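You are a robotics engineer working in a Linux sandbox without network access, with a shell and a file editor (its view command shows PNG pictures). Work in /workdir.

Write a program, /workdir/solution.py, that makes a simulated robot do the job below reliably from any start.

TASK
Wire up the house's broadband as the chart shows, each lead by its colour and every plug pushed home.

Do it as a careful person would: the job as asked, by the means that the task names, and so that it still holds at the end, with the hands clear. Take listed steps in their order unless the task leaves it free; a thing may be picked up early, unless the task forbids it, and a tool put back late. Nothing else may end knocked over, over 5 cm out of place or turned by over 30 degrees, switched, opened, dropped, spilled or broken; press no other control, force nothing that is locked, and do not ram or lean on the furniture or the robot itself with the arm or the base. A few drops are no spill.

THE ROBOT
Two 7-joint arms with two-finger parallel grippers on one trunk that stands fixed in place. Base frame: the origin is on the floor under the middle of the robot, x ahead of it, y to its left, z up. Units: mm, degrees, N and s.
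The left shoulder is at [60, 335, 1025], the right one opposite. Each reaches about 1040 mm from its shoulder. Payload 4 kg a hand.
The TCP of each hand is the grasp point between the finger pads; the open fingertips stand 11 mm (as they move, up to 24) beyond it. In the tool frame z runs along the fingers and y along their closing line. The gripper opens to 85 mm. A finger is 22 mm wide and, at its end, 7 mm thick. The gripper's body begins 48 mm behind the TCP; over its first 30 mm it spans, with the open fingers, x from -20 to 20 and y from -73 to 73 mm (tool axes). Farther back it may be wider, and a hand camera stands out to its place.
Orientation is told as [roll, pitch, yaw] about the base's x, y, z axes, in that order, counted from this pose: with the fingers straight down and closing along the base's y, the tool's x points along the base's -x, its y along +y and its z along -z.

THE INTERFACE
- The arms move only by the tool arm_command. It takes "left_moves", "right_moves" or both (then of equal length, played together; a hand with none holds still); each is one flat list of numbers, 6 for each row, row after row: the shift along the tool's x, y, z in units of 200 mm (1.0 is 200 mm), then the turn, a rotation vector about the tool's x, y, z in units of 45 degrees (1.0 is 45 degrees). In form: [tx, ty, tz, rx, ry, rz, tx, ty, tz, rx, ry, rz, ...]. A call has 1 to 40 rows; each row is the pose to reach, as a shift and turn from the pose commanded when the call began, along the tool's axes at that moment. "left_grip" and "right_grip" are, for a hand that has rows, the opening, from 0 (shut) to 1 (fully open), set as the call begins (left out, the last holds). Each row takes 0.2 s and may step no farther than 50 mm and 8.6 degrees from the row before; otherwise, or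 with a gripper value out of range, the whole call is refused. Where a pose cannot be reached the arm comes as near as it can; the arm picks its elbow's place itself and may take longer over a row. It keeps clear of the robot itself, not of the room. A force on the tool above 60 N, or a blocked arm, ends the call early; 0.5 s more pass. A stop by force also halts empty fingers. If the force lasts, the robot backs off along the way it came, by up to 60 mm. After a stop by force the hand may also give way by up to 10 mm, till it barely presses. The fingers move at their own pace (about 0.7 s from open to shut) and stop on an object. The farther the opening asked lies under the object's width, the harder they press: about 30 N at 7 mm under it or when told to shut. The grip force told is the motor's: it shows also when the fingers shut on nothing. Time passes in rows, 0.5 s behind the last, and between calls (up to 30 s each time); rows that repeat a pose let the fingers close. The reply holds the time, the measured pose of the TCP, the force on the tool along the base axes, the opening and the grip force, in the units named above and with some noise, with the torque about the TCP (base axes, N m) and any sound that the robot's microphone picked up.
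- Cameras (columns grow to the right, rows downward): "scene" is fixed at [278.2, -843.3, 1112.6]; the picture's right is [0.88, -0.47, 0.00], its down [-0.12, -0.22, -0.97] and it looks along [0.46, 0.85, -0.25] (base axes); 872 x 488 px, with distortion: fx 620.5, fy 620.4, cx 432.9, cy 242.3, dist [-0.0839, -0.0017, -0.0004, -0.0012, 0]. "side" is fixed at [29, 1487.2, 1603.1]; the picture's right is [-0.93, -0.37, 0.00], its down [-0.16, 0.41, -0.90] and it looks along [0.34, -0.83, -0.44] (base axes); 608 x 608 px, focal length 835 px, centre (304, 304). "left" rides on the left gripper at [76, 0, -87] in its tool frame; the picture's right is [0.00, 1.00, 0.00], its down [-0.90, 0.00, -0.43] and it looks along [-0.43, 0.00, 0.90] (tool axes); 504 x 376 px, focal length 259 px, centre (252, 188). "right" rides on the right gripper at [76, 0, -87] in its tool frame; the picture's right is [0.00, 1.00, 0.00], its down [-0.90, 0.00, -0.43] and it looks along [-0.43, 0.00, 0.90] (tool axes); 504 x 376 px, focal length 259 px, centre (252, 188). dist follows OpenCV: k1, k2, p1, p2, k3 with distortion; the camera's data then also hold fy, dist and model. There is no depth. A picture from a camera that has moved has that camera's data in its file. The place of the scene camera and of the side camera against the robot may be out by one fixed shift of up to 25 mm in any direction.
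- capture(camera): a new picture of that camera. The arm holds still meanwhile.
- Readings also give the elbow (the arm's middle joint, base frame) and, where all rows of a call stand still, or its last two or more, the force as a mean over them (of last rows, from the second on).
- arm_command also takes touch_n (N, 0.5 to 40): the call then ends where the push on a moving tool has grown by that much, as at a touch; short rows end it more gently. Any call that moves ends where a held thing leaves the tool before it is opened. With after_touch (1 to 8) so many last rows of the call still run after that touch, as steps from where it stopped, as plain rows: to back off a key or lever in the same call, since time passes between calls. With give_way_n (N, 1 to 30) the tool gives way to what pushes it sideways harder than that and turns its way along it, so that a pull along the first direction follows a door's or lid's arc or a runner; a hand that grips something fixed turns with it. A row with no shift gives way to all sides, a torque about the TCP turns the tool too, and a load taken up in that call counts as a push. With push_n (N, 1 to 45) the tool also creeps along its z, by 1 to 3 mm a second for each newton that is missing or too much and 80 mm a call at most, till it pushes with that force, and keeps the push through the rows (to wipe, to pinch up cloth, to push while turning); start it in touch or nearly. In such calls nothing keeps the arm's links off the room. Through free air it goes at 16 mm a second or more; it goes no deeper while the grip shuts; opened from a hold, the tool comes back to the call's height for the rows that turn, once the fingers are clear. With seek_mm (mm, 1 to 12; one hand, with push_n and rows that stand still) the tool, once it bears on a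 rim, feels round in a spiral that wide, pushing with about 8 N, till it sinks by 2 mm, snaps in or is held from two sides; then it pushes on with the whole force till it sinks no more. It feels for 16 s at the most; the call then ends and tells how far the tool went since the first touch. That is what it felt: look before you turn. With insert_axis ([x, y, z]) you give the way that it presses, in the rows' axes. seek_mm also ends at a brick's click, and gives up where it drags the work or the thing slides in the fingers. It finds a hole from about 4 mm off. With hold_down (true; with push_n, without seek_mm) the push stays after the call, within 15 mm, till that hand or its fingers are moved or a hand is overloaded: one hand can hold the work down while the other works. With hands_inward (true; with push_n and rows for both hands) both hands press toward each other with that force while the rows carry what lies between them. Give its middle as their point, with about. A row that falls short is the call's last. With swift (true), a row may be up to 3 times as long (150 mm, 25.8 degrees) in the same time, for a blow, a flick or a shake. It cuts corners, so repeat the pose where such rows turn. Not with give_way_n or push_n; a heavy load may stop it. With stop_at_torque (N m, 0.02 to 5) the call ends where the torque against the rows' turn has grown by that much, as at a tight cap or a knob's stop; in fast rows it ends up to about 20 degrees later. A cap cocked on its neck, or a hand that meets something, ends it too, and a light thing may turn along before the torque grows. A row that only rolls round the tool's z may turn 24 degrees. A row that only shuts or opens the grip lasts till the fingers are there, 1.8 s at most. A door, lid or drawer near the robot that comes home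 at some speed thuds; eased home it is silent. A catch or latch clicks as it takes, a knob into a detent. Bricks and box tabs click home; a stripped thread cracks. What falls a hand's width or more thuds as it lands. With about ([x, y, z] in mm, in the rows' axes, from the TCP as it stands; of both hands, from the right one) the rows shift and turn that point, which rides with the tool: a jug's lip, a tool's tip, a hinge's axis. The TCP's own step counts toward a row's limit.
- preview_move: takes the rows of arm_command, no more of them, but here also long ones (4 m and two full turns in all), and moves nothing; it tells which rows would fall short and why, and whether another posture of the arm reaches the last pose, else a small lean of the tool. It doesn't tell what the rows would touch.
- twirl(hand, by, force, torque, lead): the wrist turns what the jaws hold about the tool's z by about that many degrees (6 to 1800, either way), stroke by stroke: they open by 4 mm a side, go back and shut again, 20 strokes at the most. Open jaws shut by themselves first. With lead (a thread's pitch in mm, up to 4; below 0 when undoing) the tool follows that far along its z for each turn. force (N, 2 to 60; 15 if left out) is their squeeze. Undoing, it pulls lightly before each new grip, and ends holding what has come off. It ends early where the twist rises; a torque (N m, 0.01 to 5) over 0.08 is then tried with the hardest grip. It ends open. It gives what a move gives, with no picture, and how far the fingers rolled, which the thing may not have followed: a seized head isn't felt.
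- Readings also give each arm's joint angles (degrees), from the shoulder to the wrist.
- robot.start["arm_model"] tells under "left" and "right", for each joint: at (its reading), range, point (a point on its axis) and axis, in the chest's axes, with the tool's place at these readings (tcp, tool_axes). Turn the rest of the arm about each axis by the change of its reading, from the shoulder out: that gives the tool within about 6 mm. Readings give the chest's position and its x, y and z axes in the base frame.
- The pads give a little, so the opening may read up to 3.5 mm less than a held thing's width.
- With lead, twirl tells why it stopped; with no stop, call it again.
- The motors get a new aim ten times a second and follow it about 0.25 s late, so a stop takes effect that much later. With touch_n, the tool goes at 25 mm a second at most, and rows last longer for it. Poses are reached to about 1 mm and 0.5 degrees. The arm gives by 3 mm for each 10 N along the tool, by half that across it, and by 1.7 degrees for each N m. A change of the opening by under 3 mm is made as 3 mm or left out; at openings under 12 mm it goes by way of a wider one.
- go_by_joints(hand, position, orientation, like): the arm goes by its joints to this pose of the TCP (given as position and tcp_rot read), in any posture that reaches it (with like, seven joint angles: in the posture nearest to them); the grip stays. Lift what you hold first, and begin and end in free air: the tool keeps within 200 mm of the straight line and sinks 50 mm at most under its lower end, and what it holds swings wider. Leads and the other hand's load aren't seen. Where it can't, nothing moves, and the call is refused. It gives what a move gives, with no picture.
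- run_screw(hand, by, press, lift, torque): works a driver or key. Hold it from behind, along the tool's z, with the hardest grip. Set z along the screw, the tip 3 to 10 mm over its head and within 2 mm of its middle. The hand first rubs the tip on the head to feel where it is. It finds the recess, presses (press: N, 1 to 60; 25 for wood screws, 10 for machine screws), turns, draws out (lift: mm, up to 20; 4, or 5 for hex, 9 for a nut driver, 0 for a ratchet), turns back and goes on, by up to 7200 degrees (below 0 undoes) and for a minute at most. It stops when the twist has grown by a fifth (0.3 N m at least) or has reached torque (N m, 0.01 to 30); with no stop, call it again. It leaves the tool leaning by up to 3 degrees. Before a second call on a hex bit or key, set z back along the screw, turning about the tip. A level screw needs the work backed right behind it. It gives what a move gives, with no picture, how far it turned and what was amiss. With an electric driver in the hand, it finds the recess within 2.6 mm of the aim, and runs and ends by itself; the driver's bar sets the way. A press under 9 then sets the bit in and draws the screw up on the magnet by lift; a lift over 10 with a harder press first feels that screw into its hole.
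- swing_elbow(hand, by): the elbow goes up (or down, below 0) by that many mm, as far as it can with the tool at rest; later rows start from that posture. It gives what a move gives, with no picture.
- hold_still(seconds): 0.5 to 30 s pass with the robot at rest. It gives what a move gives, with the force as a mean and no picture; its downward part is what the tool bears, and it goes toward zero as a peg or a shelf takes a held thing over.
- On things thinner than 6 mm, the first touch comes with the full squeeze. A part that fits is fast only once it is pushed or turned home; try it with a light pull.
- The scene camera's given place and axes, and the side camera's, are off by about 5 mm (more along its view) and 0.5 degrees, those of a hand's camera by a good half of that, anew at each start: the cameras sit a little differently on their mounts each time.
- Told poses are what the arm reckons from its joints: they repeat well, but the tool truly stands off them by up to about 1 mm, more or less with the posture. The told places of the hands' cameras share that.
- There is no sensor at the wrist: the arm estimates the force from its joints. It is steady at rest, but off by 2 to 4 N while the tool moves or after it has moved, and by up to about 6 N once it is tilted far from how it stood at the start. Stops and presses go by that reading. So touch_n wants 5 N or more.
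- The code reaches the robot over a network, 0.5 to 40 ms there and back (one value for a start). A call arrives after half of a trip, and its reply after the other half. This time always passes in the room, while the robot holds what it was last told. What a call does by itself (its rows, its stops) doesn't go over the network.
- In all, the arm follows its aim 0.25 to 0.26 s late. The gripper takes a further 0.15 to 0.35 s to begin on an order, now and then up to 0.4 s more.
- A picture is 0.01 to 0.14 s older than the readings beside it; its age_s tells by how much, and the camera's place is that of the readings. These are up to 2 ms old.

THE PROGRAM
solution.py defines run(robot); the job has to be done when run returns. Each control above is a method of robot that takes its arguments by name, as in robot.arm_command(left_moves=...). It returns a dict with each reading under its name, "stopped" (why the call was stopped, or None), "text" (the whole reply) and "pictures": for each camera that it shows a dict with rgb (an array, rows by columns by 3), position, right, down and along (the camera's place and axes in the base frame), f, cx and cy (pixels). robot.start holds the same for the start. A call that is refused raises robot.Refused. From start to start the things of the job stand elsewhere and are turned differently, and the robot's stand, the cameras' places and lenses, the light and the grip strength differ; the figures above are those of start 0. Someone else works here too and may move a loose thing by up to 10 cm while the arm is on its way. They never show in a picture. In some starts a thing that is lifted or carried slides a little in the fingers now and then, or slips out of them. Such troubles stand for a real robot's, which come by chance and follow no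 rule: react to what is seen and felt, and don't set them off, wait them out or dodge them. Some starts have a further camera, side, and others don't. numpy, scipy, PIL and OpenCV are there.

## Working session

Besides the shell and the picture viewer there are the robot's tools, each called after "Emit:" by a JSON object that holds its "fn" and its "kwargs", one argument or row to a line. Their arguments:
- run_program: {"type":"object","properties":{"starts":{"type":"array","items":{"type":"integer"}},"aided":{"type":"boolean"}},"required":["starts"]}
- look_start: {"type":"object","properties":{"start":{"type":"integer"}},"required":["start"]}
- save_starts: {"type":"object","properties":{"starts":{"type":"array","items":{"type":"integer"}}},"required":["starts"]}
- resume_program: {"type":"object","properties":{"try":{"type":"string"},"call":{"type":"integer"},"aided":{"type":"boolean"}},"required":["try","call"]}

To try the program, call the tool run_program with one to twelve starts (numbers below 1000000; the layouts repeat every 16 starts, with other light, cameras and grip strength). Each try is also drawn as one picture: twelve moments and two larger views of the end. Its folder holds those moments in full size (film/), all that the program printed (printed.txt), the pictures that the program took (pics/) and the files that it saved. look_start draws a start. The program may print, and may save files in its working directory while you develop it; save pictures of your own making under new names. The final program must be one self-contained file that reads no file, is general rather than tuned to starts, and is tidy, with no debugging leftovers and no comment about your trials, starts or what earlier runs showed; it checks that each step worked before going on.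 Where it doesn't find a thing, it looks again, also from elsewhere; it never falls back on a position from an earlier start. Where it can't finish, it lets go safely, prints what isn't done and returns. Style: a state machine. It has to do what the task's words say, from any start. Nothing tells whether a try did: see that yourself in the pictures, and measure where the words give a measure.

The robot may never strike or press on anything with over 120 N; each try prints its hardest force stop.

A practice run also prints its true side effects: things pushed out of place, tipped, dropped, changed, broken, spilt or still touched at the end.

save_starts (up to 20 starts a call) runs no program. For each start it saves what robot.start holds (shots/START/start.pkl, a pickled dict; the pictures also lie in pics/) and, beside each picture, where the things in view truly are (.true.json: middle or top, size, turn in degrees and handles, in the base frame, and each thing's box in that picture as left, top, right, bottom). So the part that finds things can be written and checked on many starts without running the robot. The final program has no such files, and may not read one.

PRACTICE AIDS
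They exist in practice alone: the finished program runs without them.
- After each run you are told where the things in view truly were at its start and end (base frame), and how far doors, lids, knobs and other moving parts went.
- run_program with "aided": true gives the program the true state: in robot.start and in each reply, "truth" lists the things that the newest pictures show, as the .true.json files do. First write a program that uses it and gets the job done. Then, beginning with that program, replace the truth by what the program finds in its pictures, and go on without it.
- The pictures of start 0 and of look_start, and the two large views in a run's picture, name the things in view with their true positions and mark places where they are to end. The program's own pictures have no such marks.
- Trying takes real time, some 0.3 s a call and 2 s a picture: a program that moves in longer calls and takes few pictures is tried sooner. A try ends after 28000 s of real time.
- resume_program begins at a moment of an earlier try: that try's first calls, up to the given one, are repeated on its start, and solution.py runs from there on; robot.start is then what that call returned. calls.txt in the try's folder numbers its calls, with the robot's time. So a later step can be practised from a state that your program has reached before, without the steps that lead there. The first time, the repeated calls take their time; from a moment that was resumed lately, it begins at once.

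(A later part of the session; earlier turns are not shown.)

View /workdir/view/a.png

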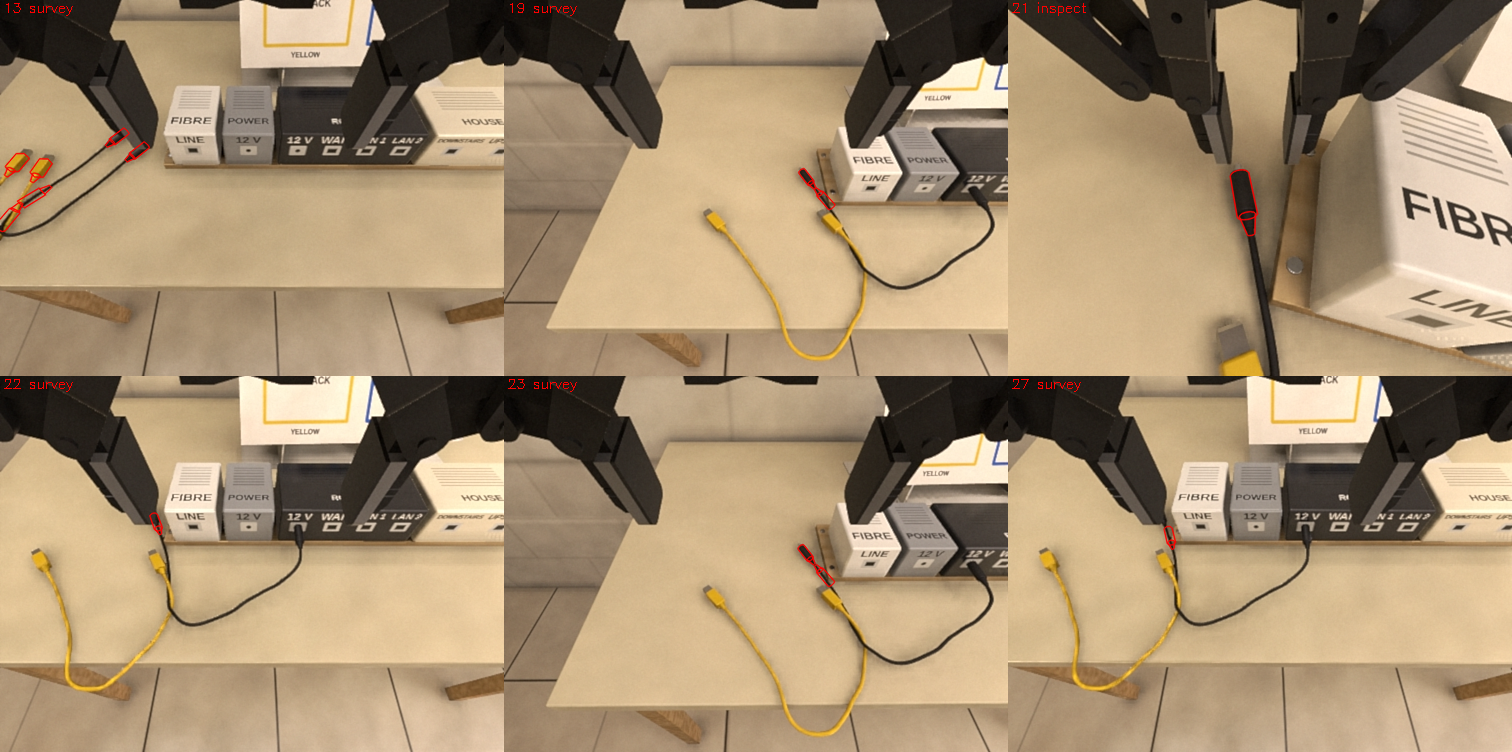

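```bash
cd /workdir && wc -l src/*.py && cat src/p6_job.py
```

```text
   71 src/dev.py
   26 src/exp1.py
   89 src/p1_base.py
  120 src/p2_board.py
  277 src/p3_plugs.py
  214 src/p4_hand.py
  165 src/p5_grasp.py
  481 src/p6_job.py
 1443 total


TRIES_PER_LEAD = 18
MOST_STEPS = 700
CARRY_HEIGHT = 76.0
CARRY_DEPTH = -48.0
CORNER_OFFSET = 345.0
LEAST_PLUG_WIDTH = 11.5
# A plug that is further than this from home and won't go on under a light push has met the rim or is jammed.
ENTERED = 5.5
LIGHT_PUSH = 19.0
MOST_PUSH = 48.0
# Where to try next then, as (left, up).
PROBES = ((0, 0), (0, 2), (0, -2), (2, 0), (-2, 0), (0, 4), (0, -4))
# Ways to lay down a plug that didn't lie flat: (1 on its own side of its mate or -1 on the other, lean).
TURNOVERS = ((1, 0), (-1, 0), (1, 55), (1, -55))


class State(Enum):
    """Each state is the Job method of the same name, which returns the next state."""
    READY = auto()
    CALIBRATE = auto()
    READ_CHART = auto()
    SURVEY = auto()
    PLAN = auto()
    INSPECT = auto()
    FIND_CABLE = auto()
    GRASP = auto()
    SWEEP = auto()
    CARRY = auto()
    INSERT = auto()
    SET_DOWN = auto()
    RELEASE = auto()
    RECOVER = auto()
    SECURE = auto()
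    FINISH = auto()
    DONE = auto()


class Job:
    def __init__(self, robot):
        self.robot = robot
        self.wiring = None          # colour -> its two sockets
        self.seated = set()         # sockets whose plug is home
        self.firm = {}              # socket -> how far the hand lagged while it pushed the plug right home
        self.to_secure = []         # sockets whose plug is still to get its last push
        self.hands = [Hand(robot, "right", self.seated), Hand(robot, "left", self.seated)]
        self.hand = self.hands[0]
        self.tries = Counter()      # by colour
        self.turnovers = Counter()  # by socket
        self.misses = []            # (place, hold) of the grasps that failed since a lead was last moved
        self.lead = None            # the colour being worked on
        self.sights, self.plugs = [], []
        self.plug = self.mate = self.socket = self.grasp_plan = self.held = None
        self.only_move = False      # the plug is to be laid down, not plugged in
        self.retaken = False        # the last plug was laid down because it had slid

    def run(self):
        state = State.READY
        for _ in range(MOST_STEPS):
            try:
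                state = getattr(self, state.name.lower())()
            except (Setback, self.robot.Refused) as setback:
                print(f"{state.name.lower()} ({self.lead}): {setback}")
                state = self.after_setback(state)
            if state is State.DONE:
                return
        self.finish()

    def after_setback(self, state):
        if state is State.FINISH:
            return State.DONE
        if state in (State.READY, State.CALIBRATE, State.READ_CHART, State.SURVEY, State.RECOVER, State.SECURE):
            self.tries[None] += 1
        if self.tries[None] > 8:
            return State.FINISH
        if self.wiring is None:
            return state
        if state is State.INSPECT:
            self.misses += [(self.plug.centre, hold) for hold in HOLDS]
        if state is State.GRASP:
            self.misses.append((self.grasp_plan.plug.centre, self.grasp_plan.hold))
        if state in (State.SET_DOWN, State.RECOVER):
            self.held = None
        return State.RECOVER

    def open_sockets(self, colour):
        return [socket for socket in self.wiring[colour] if socket not in self.seated]

    def hand_for(self, colour):
        return self.hands[int(SOCKET_OFFSETS[self.wiring[colour]].mean() > 0)]

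    def rise(self, hand):
        """The pose straight above the hand from which it clears the boxes."""
        table = hand.board.table if hand.board else TABLE_GUESS
        return hand.pose.shifted(max(table + SAFE_HEIGHT - hand.pose.position[2], 0.0) * UP)

    def use(self, hand):
        """Work with this hand, the other waiting at its home."""
        for other in self.hands:
            if other is not hand and np.linalg.norm(other.pose.position - other.home.position) > 30:
                other.move(self.rise(other), other.home, within=30)
        self.hand = hand
        return hand

    def ready(self):
        for hand in self.hands:
            hand.take_posture()
        return State.CALIBRATE

    def calibrate(self):
        """Each hand finds the board, then sees its sockets from all sides to learn how its camera sits."""
        for hand in self.hands:
            side = self.use(hand).side
            for x, y, z, pitch in ((560, 60, 950, -25), (520, 0, 980, -25), (580, 130, 940, -35), (480, 60, 1000, -15)):
                hand.move(Pose(np.array([x, y * side, z], float), 0, pitch), opening=FULL_OPENING, within=30)
                view = hand.view()
                hand.board, hand.sightings = find_board(view), []
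                if hand.board and hand.learn_board(view, 5) >= 3:
                    break
            else:
                raise Setback(f"the {hand.name} camera doesn't find the sockets")
            for offset, distance, yaw, pitch, lean in ((40, 170, 0, -45, 0), (30, 190, 35, -20, 0), (120, 190, -35, -20, 0),
                                                       (150, 200, 0, -12, 20), (140, 190, 0, -25, -20)):
                poses = (looking(hand.board.place(0, (offset + out) * side, SOCKET_HEIGHT), distance, yaw * side, pitch, lean * side)
                         for out in (0, 40, 80, 120))
                for pose in itertools.islice(filter(hand.reaches, poses), 1):
                    hand.move(pose, within=30)
                    hand.learn_board(hand.view(), 7)
            if len(hand.sightings) < 15:
                raise Setback(f"the {hand.name} camera saw too few sockets")
        return State.READ_CHART

    def read_chart(self):
        for hand, (depth, offset, height, pitch) in itertools.product(
                self.hands[::-1], ((-90, 20, 215, -58), (-130, 90, 240, -55), (-60, -30, 200, -62))):
            pose = Pose(hand.board.place(depth, offset * hand.side, height), hand.board.yaw, pitch)
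            self.use(hand).move(pose, within=30)
            self.wiring = read_chart(hand.sight())
            if self.wiring:
                for colour, sockets in self.wiring.items():
                    print(f"{colour}: " + " to ".join(SOCKET_NAMES[socket] for socket in sockets))
                return State.SURVEY
        raise Setback("the chart can't be made out")

    def viewpoints(self, hand):
        """Poses that overlook the hand's half of the table: two usual ones, then further ones."""
        board, side = hand.board, hand.side
        middle = Pose(board.place(-170, 140 * side, 260), board.yaw, -8)
        further = [looking(board.place(depth, offset * side, 0), 300, yaw * side, pitch) for depth, offset, yaw, pitch in (
            (160, 400, 0, -28), (0, 520, 25, -20), (-90, 330, -50, -10), (-70, 120, -40, -12), (-90, 250, 50, -10), (-120, 0, 0, -5))]
        return [middle, hand.home] + [pose for pose in further if hand.reaches(pose)]

    def survey(self):
        """Find the loose plugs of the lead in hand, or else of all leads that the next hand serves."""
        waiting = [colour for colour in self.wiring
                   if self.open_sockets(colour) and self.tries[colour] < TRIES_PER_LEAD]
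        if not waiting:
            return State.SECURE
        waiting.sort(key=lambda colour: (colour != self.lead, self.hand_for(colour) is not self.hand))
        own = self.hand_for(waiting[0])
        leads = waiting[:1] if self.lead in waiting else [colour for colour in waiting if self.hand_for(colour) is own]
        found = {colour: [] for colour in leads}
        for hand in sorted(self.hands, key=lambda hand: hand is not own):
            sights = []
            for pose in self.viewpoints(self.use(hand)):
< truncated lines 221-259 >
...lf."""
        board, side = self.hand.board, self.hand_for(self.lead).side
        self.tries[self.lead] += 1
        sockets = sorted(self.open_sockets(self.lead), key=lambda socket: side * SOCKET_OFFSETS[socket])
        plugs = sorted(self.plugs[:len(sockets)], key=lambda plug: side * board.local(plug.centre)[1])
        seated = [board.socket(socket) for socket in self.wiring[self.lead] if socket in self.seated]
        self.socket = sockets[0]
        for plug, hand in itertools.product(plugs + self.plugs[len(sockets):], sorted(self.hands, key=lambda hand: hand.side != side)):
            self.grasp_plan = plan_grasp(hand, plug, self.untried(plug))
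            if self.grasp_plan:
                self.plug, self.only_move = plug, plug is not plugs[0] and not seated
                self.mate = next(iter(seated + [other.centre for other in plugs if other is not plug]), None)
                self.use(hand)
                return State.INSPECT
        self.mate = next(iter(seated + [plug.centre for plug in plugs]), None)
        return State.FIND_CABLE

    def inspect(self):
        """Look at the plug from aside and from just above it, and settle on a grasp."""
        hand, table, first = self.hand, self.hand.board.table, self.grasp_plan
        aside = [looking(self.plug.centre, 200, first.pose.yaw + swing, min(first.pose.pitch, -12) + dip)
                 for dip in (0, -8) for swing in hand.side * np.array([25, -25, 45, -45, 0])]
        start = next((pose for pose in aside if hand.fits(pose, WIDE.opening, 12) and hand.sees(pose, self.plug.centre)),
                     first.hover.shifted(70 * UP))
        hand.move(start.shifted(max(table + SAFE_HEIGHT - start.position[2], 0) * UP), start, opening=WIDE.opening)
        sights = [hand.sight()]
        near = find_plugs(sights[0], self.lead, self.plug.centre[:2] - 25, self.plug.centre[:2] + 25)
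        if not near:
            raise Setback("the plug is no longer where it was seen")
        plug = min(near, key=lambda other: np.linalg.norm(other.centre - self.plug.centre))
        self.approach(plan_grasp(hand, replace(plug, roll=0.0), [WIDE, NARROW]) or first)
        sights.append(hand.sight())
        plug = fit_plug(sights, plug, lying(table, 4))
        if plug.quality < 0.65:
            raise Setback("the two views of the plug don't agree")
        if plug.lowest() < table + 1.2 and abs(plug.pitch) < 2.5 and (self.lead == ROUND_COLOUR or abs(wrap(plug.roll, 180)) < 12):
            plug = fit_plug(sights[1:], plug, lying_flat(table), rounds=((3.5, 0.4),))
        holds = self.untried(plug)
        self.grasp_plan = plan_grasp(hand, plug, holds, sights) or plan_grasp(hand, plug, holds)
        if self.grasp_plan is None:
            raise Setback("there is no room to take the plug")
        return State.GRASP

    def find_cable(self):
        """With no plug to be had, find a stretch of its cable to pull it out by."""
        hand = self.use(self.hand_for(self.lead))
        near = self.plugs[0].centre if self.plugs else hand.board.place(-170, 250 * hand.side, 0)

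        def best_grasp(sights, reach):
            stretches = sorted((stretch for sight in sights for stretch in find_stretches(sight, self.lead, near, reach)),
                               key=lambda stretch: np.linalg.norm(stretch[0] - near))
            ends = (Plug(self.lead, middle - BY_CABLE.along * heading(yaw) + 4 * UP, yaw) for middle, yaw in stretches)
            plans = (plan_grasp(hand, end, self.untried(end, [BY_CABLE])) for end in ends)
            return next((plan for plan in plans if plan and not hand.under_lead(plan.pose, BY_CABLE.opening)), None)

        self.grasp_plan = best_grasp(self.sights, 150 if self.plugs else 400)
        if self.grasp_plan is None:
            self.tries[self.lead] += 4
            self.misses = []
            raise Setback("neither a plug nor its cable can be had")
        self.approach(self.grasp_plan)
        self.grasp_plan = best_grasp([hand.sight()], 150 if self.plugs else 400) or self.grasp_plan
        return State.GRASP

    def approach(self, grasp):
        """Hover over a grasp; from afar or with much turning, by way of the height that clears the boxes."""
        hand, here = self.hand, self.hand.pose
        steps = (here.toward(grasp.hover, share) for share in (0.2, 0.4, 0.6, 0.8))
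        direct = all(hand.fits(pose, WIDE.opening) for pose in steps) and np.linalg.norm(here.position - grasp.hover.position) < 150
        by_way_of = [] if direct else [self.rise(hand), grasp.pose.shifted(SAFE_HEIGHT * UP)]
        hand.move(*by_way_of, grasp.hover, opening=grasp.hold.opening)

    def straddle(self, grasp):
        """Bring the open fingers down on either side of what they are to take."""
        self.approach(grasp)
        self.hand.move(grasp.pose, stride=5, touch_n=6, within=2.5)
        self.hand.settle(grasp.pose, 1.0)

    def grasp(self):
        hand, grasp = self.hand, self.grasp_plan
        self.straddle(grasp)
        if grasp.hold.by_lead and hand.under_lead(grasp.pose, grasp.hold.opening):
            return State.SWEEP
        hand.grip(0)
        tilted = max(abs(grasp.plug.pitch), abs(wrap(grasp.plug.roll, 90)) / 2) > 6
        least, most = (1.2, 10.5) if grasp.hold.by_lead else (LEAST_PLUG_WIDTH, 14.5 if self.lead == ROUND_COLOUR else 21.5 if tilted else 17.5)
        if not least < hand.opening < most:
            raise Setback(f"the fingers shut to {hand.opening:.1f} mm, which isn't the plug's width")
        pose = hand.pose
        self.held = Held(grasp, pose.local(grasp.plug.centre) * [1, 0, 1],
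                         pose.pitch - grasp.plug.pitch * (-1 if grasp.backward else 1), hand.opening)
        return State.CARRY if self.held.insertable and hand.reaches(self.seat()) and not self.only_move else State.SET_DOWN

    def sweep(self):
        """A cable under a seated plug's lead can't be lifted, so the open fingers push it out sideways."""
        hand, board = self.hand, self.hand.board
        offset = board.local(self.grasp_plan.plug.centre)[1]
        away = min(offset - SOCKET_OFFSETS[list(self.seated)], key=abs)
        hand.press(np.copysign(60, away) * board.left - 10 * board.inward, rows=12, touch_n=10)
        return State.RELEASE

    def seat(self):
        """The hand's pose at which the held plug is home."""
        board = self.hand.board
        return self.held.pose(board.socket(self.socket) - BODY_HALF[0] * board.inward, board.yaw)

    def still_held(self):
        return self.held is not None and self.hand.opening > 0.6 * self.held.width

    def check_grip(self):
        if not self.still_held():
            raise Setback("the plug has left the fingers")

    def bring(self, goal):
        """Take the held plug round the end of the boxes and over the other leads, and lower it to the goal.

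        Beside the boxes it stays low, as a loop that is pushed back from above flips over.
        """
        hand, board, held = self.hand, self.hand.board, self.held
        here = hand.pose
        depth, offset, height = board.local(here.points(held.centre))
        goal_offset = board.local(goal.points(held.centre))[1]

        def at(*place):
            return placing(held.centre, board.place(*place), goal.yaw, goal.pitch)

        def clear(start, end):
            return all(hand.fits(start.toward(end, share), round(held.width)) for share in np.linspace(0, 1, 9))

        path = [here.shifted(max(CARRY_HEIGHT - height, 0) * UP)]
        if depth > 0 or abs(offset) > CORNER_OFFSET - 30:
            corner = np.sign(offset) * max(abs(offset), CORNER_OFFSET * (depth > 0))
            for lift in (16, 45, BOX_HEIGHT + 20):
                path = [here.shifted(lift * UP), at(CARRY_DEPTH, corner, height + lift)]
                if clear(*path):
                    break
            if abs(goal_offset) < abs(corner) - 60:
                path.append(at(CARRY_DEPTH, corner - 60 * np.sign(corner), max(height + lift, CARRY_HEIGHT)))
        if abs(goal_offset) < CORNER_OFFSET - 30 or abs(offset) < CORNER_OFFSET - 30:
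            path.append(goal.shifted(max(CARRY_HEIGHT - board.local(goal.points(held.centre))[2], 0) * UP))
        # A lead that is held by its cable may be caught or come taut, so that move ends at a light pull.
        hand.move(*path, goal, stride=22, swing=6, **({"touch_n": 9} if held.grasp.hold.by_lead else {}))
        self.check_grip()

    def carry(self):
        """Bring the plug before its socket and see that it still sits in the fingers as it was taken."""
        hand, board, held = self.hand, self.hand.board, self.held
        before = board.place(CARRY_DEPTH - 4, SOCKET_OFFSETS[self.socket], 36)
        shows = [placing(held.centre, before, board.yaw, pitch) for pitch in (-10, -18, held.pitch)]
        self.bring(next(filter(hand.reaches, shows), shows[-1]))
        expected = held.plug(hand.pose)
        seen = measure_held(hand.sight(), expected)
        shift = hand.pose.local(seen.centre) - held.centre
        log("HELD", self.lead, shift, round(seen.pitch - expected.pitch, 1), round(seen.quality, 2))
        slid = max(np.hypot(shift[0], shift[2]) / 2.6, abs(seen.pitch - expected.pitch) / (9 if self.lead == ROUND_COLOUR else 5.5))
        self.retaken = seen.quality < 0.6 or slid > (2 if self.retaken else 1)
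        if self.retaken:
            raise Setback("the plug has slid in the fingers")
        return State.INSERT

    def insert(self):
        """Feel the nose into the socket, push in small steps till the plug snaps, and then on to the bottom."""
        hand, board, seat = self.hand, self.hand.board, self.seat()

        def short():
            return (seat.position - hand.pose.position) @ board.inward

        for left, up in PROBES:
            before = seat.shifted(left * board.left + up * UP - (nose_length(self.lead) + 5) * board.inward)
            hand.move(before, stride=8)
            hand.settle(before)
            self.check_grip()
            rest = hand.reading("force")
            hand.press(13 * board.inward, rows=5)
            for _ in range(16):
                push = (rest - hand.reading("force")) @ board.inward
                log("INS", self.lead, left, up, "short", round(short(), 1), round(push))
                if hand.heard_snap:
                    self.firm[self.socket] = min(hand.strain @ board.inward + 6, 15)
                    hand.push(board.inward, self.firm[self.socket])
                    self.seated.add(self.socket)
                    self.to_secure = sorted(self.seated, reverse=hand.side > 0)
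                    log("HOME", self.lead, "short", round(short(), 1), hand.strain)
                    return State.RELEASE
                if push > (LIGHT_PUSH if short() > ENTERED else MOST_PUSH) or short() < -5:
                    break
                hand.press(3 * board.inward)
            if short() <= ENTERED:
                raise Setback("the plug doesn't snap home")
        raise Setback("the plug doesn't enter its socket")

    def set_down(self):
        """Lay the plug before the boxes, pointing at them and well apart from its mate, to be taken afresh.

        The lead keeps its bend, so parting its ends lays the loop flat and turns a plug off its side.
        """
        hand, board, held = self.hand, self.hand.board, self.held
        way, lean = 1, 0
        if held.askew:
            first = int(len(self.open_sockets(self.lead)) == 1)
            way, lean = TURNOVERS[(first + self.turnovers[self.socket]) % len(TURNOVERS)]
            self.turnovers[self.socket] += 1
        wish = SOCKET_OFFSETS[self.socket]
        if self.mate is not None:
            own, mates = board.local([held.grasp.plug.centre, self.mate])[:, 1]
            wish = mates + way * np.sign(own - mates) * (190 if held.askew else 130)
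        spot = free_spot(hand, self.sights, self.lead, wish, self.mate)
        yaw = np.copysign(YAW_LIMIT - 5, hand.pose.yaw) if held.grasp.backward else board.yaw
        self.bring(held.pose(spot + 30 * UP, yaw))
        if lean:
            hand.move(held.pose(spot + 30 * UP, yaw, lean), stride=20)
        hand.press(-30 * UP, rows=8, touch_n=6)
        return State.RELEASE

    def release(self):
        hand = self.hand
        hand.ease()
        hand.grip(26)
        self.held, self.misses = None, []
        hand.move(hand.pose.shifted(-25 * hand.pose.rotation[:, 2]), stride=12, within=10)
        return State.SURVEY

    def recover(self):
        """Get clear after a setback. A plug that is still held is laid down first."""
        hand = self.hand
        hand.ease()
        if self.still_held():
            depth = hand.board.local(hand.pose.points(self.held.centre))[0]
            if CARRY_DEPTH + 5 < depth < 0:
                hand.move(hand.pose.shifted((CARRY_DEPTH - depth) * hand.board.inward), stride=5, within=10)
            return State.SET_DOWN
        self.held = None
        hand.grip(max(hand.opening + 8, 26) if hand.opening < 60 else None)
        hand.move(self.rise(hand), stride=20, within=20)
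        return State.SURVEY

    def secure(self):
        """Give the next plug a last firm push, as a pull on its lead may have eased it out. One that is gone is done again."""
        if not self.to_secure:
            return State.FINISH
        socket = self.to_secure.pop()
        self.lead = next(colour for colour, sockets in self.wiring.items() if socket in sockets)
        hand = self.use(self.hand_for(self.lead))
        board = hand.board
        plug = Plug(self.lead, board.socket(socket) - BODY_HALF[0] * board.inward, board.yaw)
        grasp = next(grasp for grasp in grasps(plug, [NARROW], board.table) if hand.reaches(grasp.pose))
        self.straddle(grasp)
        hand.grip(0)
        if hand.opening < LEAST_PLUG_WIDTH:
            self.seated.remove(socket)
            raise Setback(f"the plug is no longer in {SOCKET_NAMES[socket]}")
        log("SECURE", self.lead, socket, hand.opening, hand.pose.position)
        hand.push(board.inward, self.firm[socket])
        hand.ease()
        log("SECURED", self.lead, socket, hand.pose.position)
        hand.grip(NARROW.opening)
        hand.move(grasp.hover, stride=12)
        return State.SECURE

    def finish(self):
        for colour, sockets in (self.wiring or {}).items():
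            for socket in self.open_sockets(colour):
                print(f"not done: the {colour} plug isn't home in {SOCKET_NAMES[socket]}")
        if not self.wiring:
            print("not done: nothing is wired, as the board or the chart couldn't be made out")
        elif len(self.seated) == len(SOCKET_NAMES):
            print("all plugs are home")
        for hand in self.hands:
            if hand.opening < 20:
                hand.ease()
                hand.grip(26)
            hand.move(self.rise(hand), hand.home, within=60)
        return State.DONE


def run(robot):
    Job(robot).run()
```

```bash
cd /workdir && cat src/p5_grasp.py src/p4_hand.py
```

```text
HOVER_HEIGHT = 45.0
SAFE_HEIGHT = 135.0
INSERTION_PITCHES = (-40.0, -7.0)
SWERVES = (0, -12, 12, -24, 24)
LEANS = (0, -6, 6, -12, 12, -17, 17, -24, 24)
PITCHES = (-18, -23, -28, -33, -39, -14, -10, -4, 3, 11, 19)


@dataclass(frozen=True)
class Hold:
    """Where the fingers take a plug: how far along it, how wide they come down, how far over the table."""
    along: float
    opening: float
    clearance: float
    swerve: float       # how far the hand's yaw may be off the plug's; the shutting fingers turn it true
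    pitch: float        # the best one
    cost: float

    @property
    def by_lead(self):
        return self.along < -BODY_HALF[0]


WIDE = Hold(-1.0, 36.0, 1.0, 24, -18, 0.0)
NARROW = Hold(-1.0, 25.0, 1.0, 12, -18, 0.3)
OVER_CABLES = Hold(-1.0, 25.0, 5.4, 12, -10, 3.0)
# These holds only serve to pull the plug out into the open.
BY_FRONT = Hold(6.0, 21.0, 1.0, 0, -18, 6.0)
BY_BOOT = Hold(-35.0, 19.0, 1.0, 12, -8, 7.0)
BY_CABLE = Hold(-56.0, 22.0, 0.8, 24, -8, 8.0)
HOLDS = (WIDE, NARROW, OVER_CABLES, BY_FRONT, BY_BOOT, BY_CABLE)


@dataclass
class Grasp:
    """A way to take a plug. A backward grasp has the hand facing the plug's lead."""
    plug: Plug
    hold: Hold
    pose: Pose
    backward: bool

    @property
    def hover(self):
        return self.pose.shifted(HOVER_HEIGHT * UP)


@dataclass
class Held:
    """A plug in the fingers: its centre in the tool frame, and the hand's pitch at which it is level."""
    grasp: Grasp
    centre: np.ndarray
    pitch: float
    width: float

    @property
    def askew(self):
        """Whether a square plug is gripped by other faces than its sides."""
        return self.grasp.plug.colour != ROUND_COLOUR and not self.grasp.hold.by_lead and not 14.8 < self.width < 17.2

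    @property
    def insertable(self):
        return (INSERTION_PITCHES[0] <= self.pitch <= INSERTION_PITCHES[1]
                and self.grasp.hold in (WIDE, NARROW, OVER_CABLES) and not (self.askew or self.grasp.backward))

    def pose(self, target, yaw, lean=0.0):
        return placing(self.centre, target, yaw, self.pitch, lean)

    def plug(self, pose):
        return Plug(self.grasp.plug.colour, pose.points(self.centre), pose.yaw, pose.pitch - self.pitch)


def grasps(plug, holds, table):
    """All ways to take the plug by these holds, the best first."""
    roll = wrap(plug.roll, 180)
    rolled = plug.colour != ROUND_COLOUR and 12 < abs(roll) < 62
    ways = []
    for hold, way, swerve, lean, pitch in itertools.product(holds, (1, -1), SWERVES, LEANS, PITCHES):
        if abs(swerve) <= hold.swerve:
            level = pitch - way * plug.pitch
            best_lean = way * roll if rolled and not hold.by_lead else 0
            cost = (hold.cost + 9 * (way < 0) + abs(swerve) / 14 + abs(level - hold.pitch) / 12
                    + abs(lean - best_lean) * (hold.opening + 12) / 240
                    + 3 * (not hold.by_lead and not INSERTION_PITCHES[0] + 1 < level < INSERTION_PITCHES[1] - 1))
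            ways.append((cost, hold, way, swerve, lean, pitch))
    for _, hold, way, swerve, lean, pitch in sorted(ways, key=lambda entry: entry[0]):
        middle = plug.points([hold.along, 0, 0])
        floor = table + hold.clearance + (hold.opening / 2 + 6) * sine(lean)
        lowest = max(floor, middle[2] - (9.0 if hold.by_lead else 5.5))
        # On what is round, the fingertips must come below the middle, or they ride over it.
        limit = -3.0 if hold.by_lead else -0.8 - BARREL_RADIUS * sine(lean) if plug.colour == ROUND_COLOUR else 0.5
        if lowest < middle[2] + limit:
            tip = np.r_[middle[:2], max(lowest + 11 * sine(pitch - way * plug.pitch), floor + 11 * sine(pitch))]
            pose = placing([0, 0, tip_reach(0)], tip, wrap(plug.yaw + swerve + 90 - 90 * way), pitch, lean)
            yield Grasp(plug, hold, pose, way < 0)


def crowding(sight, plug):
    """A test of whether, in this sight, another cable or plug lies in the way of a grasp's fingers."""
    table = sight.board.table
    plug_itself = fill_hulls(sight.view, [plug.points(part) for part in plug_parts(plug.colour)], 3)
    cables = (np.max(list(sight.colours.values()), axis=0) * ~(sight.fingers | sight.boxes | plug_itself)).astype(np.float32)
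    size = int(8 * sight.view.focal / np.linalg.norm(plug.centre - sight.view.position))
    plugs = cv2.morphologyEx(cables, cv2.MORPH_OPEN, np.ones((size, size), np.uint8))

    def crowded(grasp):
        hold, yaw = grasp.hold, grasp.pose.yaw
        things, height = (plugs, BODY_HALF[2]) if hold is OVER_CABLES else (cables, CABLE_RADIUS)
        across = np.arange(7.0 if hold.by_lead else 11.0, hold.opening / 2 + 9)
        middle = np.r_[plug.points([hold.along, 0, 0])[:2], table + height]
        zone = grid(middle, np.arange(-12.0, 12.1), heading(yaw), np.r_[-across, across], heading(yaw + 90))
        return (sight.view.sample(things, zone) > 0.7).sum() > 12
    return crowded


def plan_grasp(hand, plug, holds=HOLDS, sights=()):
    """The best grasp by these holds that the hand has room for, and that the sights show to be clear; or None.

    A hold by the lead that would catch a seated plug's lead too comes last.
    """
    tests = [crowding(sight, plug) for sight in sights]
    last_resort = None
    for grasp in grasps(plug, holds, hand.board.table):
        if (all(hand.fits(grasp.pose.shifted(lift * UP), grasp.hold.opening) for lift in (0, 20, HOVER_HEIGHT, SAFE_HEIGHT))
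                and not any(crowded(grasp) for crowded in tests)):
            if not (grasp.hold.by_lead and hand.under_lead(grasp.pose, grasp.hold.opening)):
                return grasp
            last_resort = last_resort or grasp
    return last_resort


def measure_held(sight, expected):
    """The held plug as the hand's camera shows it. The fingers fix its yaw and roll; it may slide and pitch."""
    pivot = [-3.0, 0.0, 2.0]
    ray = expected.points(pivot) - sight.view.position

    def prior(plug):
        return [(plug.points(pivot) - expected.points(pivot)) @ ray / np.linalg.norm(ray) / 0.02,
                (plug.yaw - expected.yaw) / 0.05, plug.roll / 0.05, (plug.pitch - expected.pitch) / 15]
    return fit_plug([sight], expected, prior, rounds=((7.0, 1.5), (4.0, 0.6), (3.5, 0.4)))


def free_spot(hand, sights, colour, wish, mate):
    """A bare place before the boxes to lay a plug down, as near the wished offset as may be."""
    board, pitch = hand.board, 4.0
    depths, offsets = np.arange(-200, 40, pitch), np.arange(-600, 600, pitch)
    places = grid(board.place(0, 0, 3), depths, board.inward, offsets, board.left)
    taken = np.zeros(places.shape[:2], bool)
    comes_along = np.linalg.norm((places - mate)[..., :2], axis=-1) > 110 if mate is not None else True
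    for sight in sights:
        own = sight.view.sample(cv2.dilate(sight.colours[colour], np.ones((7, 7))), places) > 0.25
        shown = sight.view.sample(cv2.dilate(sight.clutter.astype(np.float32), np.ones((2, 2))), places) > 0.5
        taken |= shown & ~(own & comes_along) & ((depths > -165) & (depths < -8))[:, None]
    room = cv2.distanceTransform((~taken).astype(np.uint8), cv2.DIST_L2, 5) * pitch
    costs = []
    for depth, offset in itertools.product((-48, -70, -92), np.arange(-500, 501, 10)):
        rows = np.searchsorted(depths, depth + np.array([-30, -15, 0, 15]))
        clearance = room[rows, np.searchsorted(offsets, offset)].min()
        costs.append((abs(offset - wish) + abs(depth + 48) + 12 * max(38 - clearance, 0), depth, offset))
    for _, depth, offset in sorted(costs):
        spot = board.place(depth, offset, BODY_HALF[2])
        if all(hand.fits(placing([0, 0, 21], spot, board.yaw, pitch), WIDE.opening) for pitch in (-10, -28)):
            return spot
    raise Setback("there is no place to lay the plug down")


FULL_OPENING = 85.0
CAMERA_IN_TOOL = np.array([76.0, 0.0, -87.0])
# Elbow out and wrist flipped: the hand can then yaw both ways without meeting a joint's end.
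WORKING_POSTURE = [-68, 46, -97, 110, -116, -63, -47]
YAW_LIMIT = 105.0


class Setback(Exception):
    """A step didn't work; the message says what was seen or felt."""


@dataclass
class Pose:
    """A TCP pose: fingers down, then pitched (below 0: tips ahead), leant sideways and yawed."""
    position: np.ndarray
    yaw: float
    pitch: float
    lean: float = 0.0

    @property
    def angles(self):
        return np.array([self.yaw, self.lean, self.pitch])

    @property
    def rotation(self):
        return Rotation.from_euler("ZXY", self.angles, degrees=True).as_matrix() @ FINGERS_DOWN

    def points(self, local):
        return self.position + np.asarray(local) @ self.rotation.T

    def local(self, points):
        return (np.asarray(points) - self.position) @ self.rotation

    def shifted(self, shift):
        return replace(self, position=self.position + shift)

    def toward(self, other, share):
        yaw, lean, pitch = self.angles + share * (other.angles - self.angles)
        return Pose(self.position + share * (other.position - self.position), yaw, pitch, lean)


def placing(local, target, yaw, pitch, lean=0.0):
    """The pose that brings a point of the tool frame to the target."""
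    pose = Pose(np.zeros(3), yaw, pitch, lean)
    return pose.shifted(target - pose.points(local))


def looking(target, distance, yaw, pitch, lean=0.0):
    """The pose whose camera has the target at that distance, well clear of the fingers."""
    return placing(CAMERA_IN_TOOL + distance * np.array([-0.3, 0.0, 0.954]), target, yaw, pitch, lean)


@lru_cache
def hand_points(opening):
    """Points all over the gripper and its camera, in the tool frame."""
    parts = gripper_parts(opening) + [CAMERA_IN_TOOL + cuboid([-25, -22, -40], [28, 22, 8])]
    return np.vstack([(part[:, None] * share + part[None] * (1 - share)).reshape(-1, 3)
                      for part in parts for share in (0.125, 0.25, 0.5)])


class Hand:
    """One arm with its gripper and camera, and the board as this arm reckons its place."""

    def __init__(self, robot, name, seated):
        self.robot, self.name, self.seated = robot, name, seated
        self.side = 1 if name == "left" else -1
        self.reply = robot.start
        self.mount = np.zeros(6)
        self.board = None
        self.sightings = []
        self.strain = np.zeros(3)
        model = robot.start["arm_model"][name]
        shoulder, elbow, wrist = np.array(model["point"])[[1, 3, 5]]
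        self.shoulder = shoulder + robot.start["chest position"]
        self.arm_length = np.linalg.norm(elbow - shoulder) + np.linalg.norm(wrist - elbow)
        self.hand_length = np.linalg.norm(model["tcp"] - wrist)

    def reading(self, what):
        return np.array(self.reply[f"{self.name}_{what}"], float)

    @property
    def opening(self):
        return float(self.reading("grip_width"))

    @property
    def pose(self):
        yaw, lean, pitch = Rotation.from_matrix(turn(*self.reading("tcp_rot"))).as_euler("ZXY", degrees=True)
        return Pose(self.reading("position"), yaw, pitch, lean)

    @property
    def home(self):
        """Where the hand waits, out of the other's way and overlooking its side of the table."""
        return Pose(np.array([520.0, 400.0 * self.side, 1020.0]), 0.0, -15.0)

    @property
    def heard_snap(self):
        return any(line.startswith("heard") and ("snap" in line or "click" in line)
                   for line in self.reply["text"].splitlines())

    def reaches(self, pose):
        wrist = pose.points([0, 0, -self.hand_length])
        return abs(pose.yaw) <= YAW_LIMIT and np.linalg.norm(wrist - self.shoulder) < self.arm_length - 14

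    def fits(self, pose, opening, margin=3.0):
        """Whether the hand reaches the pose and stays off the boxes, their board and the seated plugs there."""
        if not self.reaches(pose):
            return False
        points = pose.points(hand_points(opening))
        depth, offset, height = self.board.local(points).T
        level = (depth > BOOT_END - BODY_HALF[0] - 8) & (depth < 0) & (height < SOCKET_HEIGHT + BODY_HALF[2] + 1)
        by_body = depth[level] > -2 * BODY_HALF[0] - 3
        half_width = np.where(by_body, BODY_HALF[1], 4.5) + margin / 2
        return not (any(np.any(abs(offset[level] - SOCKET_OFFSETS[socket]) < half_width) for socket in self.seated)
                    or self.board.blocks(points, margin))

    def under_lead(self, pose, opening):
        """Whether the lead of a seated plug hangs over or between the fingers."""
        half = opening / 2 + 8
        tips = grid([0, 0, 15], np.array([-11.0, 0, 11]), [1, 0, 0], np.arange(-half, half + 1, 4), [0, 1, 0])
        depth, offset, _ = self.board.local(pose.points(tips)).T
        return any(np.any((abs(offset - SOCKET_OFFSETS[socket]) < 5) & (depth < 0)) for socket in self.seated)

    def sees(self, pose, target):
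        """Whether the boxes leave the camera a free view of the target."""
        return not self.board.blocks(np.linspace(pose.points(CAMERA_IN_TOOL), target, 40)[:-5], 8)

    def command(self, rows, opening=None, **options):
        """Play rows of (shift, rotation vector) in the tool's axes."""
        options[f"{self.name}_moves"] = (np.asarray(rows) / [200, 200, 200, 45, 45, 45]).ravel().tolist()
        if opening is not None:
            options[f"{self.name}_grip"] = float(opening / FULL_OPENING)
        self.reply = self.robot.arm_command(**options)

    def move(self, *poses, stride=40.0, swing=7.5, within=9.0, **options):
        """Go through the poses, stride mm and swing degrees a row at the most."""
        self.ease()
        path = [self.pose]
        for pose in poses:
            start = path[-1]
            count = int(np.ceil(max(np.linalg.norm(pose.position - start.position) / stride,
                                    np.linalg.norm(pose.angles - start.angles) / swing, 1)))
            path += [start.toward(pose, row / count) for row in range(1, count + 1)]
        path = path[1:]
        while path:
            here = self.pose
            count = min(40, sum(1 for _ in itertools.takewhile(lambda pose: abs(pose.yaw - here.yaw) < 140, path)))
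            rows, path = path[:count], path[count:]
            self.command([np.r_[here.local(pose.position),
                                Rotation.from_matrix(here.rotation.T @ pose.rotation).as_rotvec(degrees=True)]
                          for pose in rows], **options)
            miss = np.linalg.norm(self.pose.position - rows[-1].position)
            if miss > within or np.abs(self.pose.angles - rows[-1].angles).max() > max(4.0, within / 2):
                raise Setback(f"the {self.name} hand stopped {miss:.0f} mm off its aim")

    def settle(self, pose, within=0.6):
        """Take out what a longer move has left over."""
        for _ in range(2):
            here = self.pose
            if np.linalg.norm(here.position - pose.position) > within or np.abs(here.angles - pose.angles).max() > 0.8:
                self.move(pose, stride=10)

    def press(self, shift, rows=1, **options):
        """Shift the commanded pose against a load, keeping count of how far the hand lags behind it."""
        before = self.pose
        local = np.asarray(shift) @ before.rotation
        self.command([np.r_[local * row / rows, 0, 0, 0] for row in range(1, rows + 1)], **options)
        lag = self.strain + shift - (self.pose.position - before.position)
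        self.strain = np.zeros(3) if self.reply["stopped"] else lag

    def push(self, way, lag):
        """Push along the way till the hand lags that far behind its commanded pose: about 2 N for each mm."""
        for _ in range(4):
            missing = lag - self.strain @ way
            if missing > 1.5:
                self.press(missing * way, rows=int(missing / 3) + 1)

    def ease(self):
        """Take nearly all load off, by bringing the commanded pose back toward where the hand is."""
        if np.linalg.norm(self.strain) > 1.5:
            self.press(-0.88 * self.strain, rows=2)
        self.strain = np.zeros(3)

    def grip(self, opening):
        self.command(np.zeros((2, 6)), opening)

    def take_posture(self):
        for x, y, z in ((520, 400, 1020), (560, 420, 1100), (480, 460, 1080), (600, 360, 1160), (440, 400, 1140)) * 2:
            position = np.array([x, y * self.side, z], float)
            try:
                self.reply = self.robot.go_by_joints(hand=self.name, position=position.tolist(),
                                                     orientation=[0, -15, 0], like=WORKING_POSTURE)
            except self.robot.Refused:
                self.move(replace(self.pose, position=position), within=200)
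                continue
            if np.abs(self.reading("joint angles") - WORKING_POSTURE).max() < 50:
                return
        raise Setback(f"the {self.name} arm found no way into its working posture")

    def view(self):
        return View(self.robot.capture(camera=self.name)["pictures"][self.name], self.mount)

    def sight(self):
        pose = self.pose
        return Sight(self.view(), self.board, [pose.points(part) for part in gripper_parts(self.opening)])

    def learn_board(self, view, reach):
        """Refine the board's pose and the camera's mount by this view; tells how many sockets showed."""
        seen = sight_sockets(view, self.board, reach)
        if seen:
            self.sightings += seen
            self.board, self.mount = adjust(self.sightings, self.board, self.mount)
        return len(seen)
```

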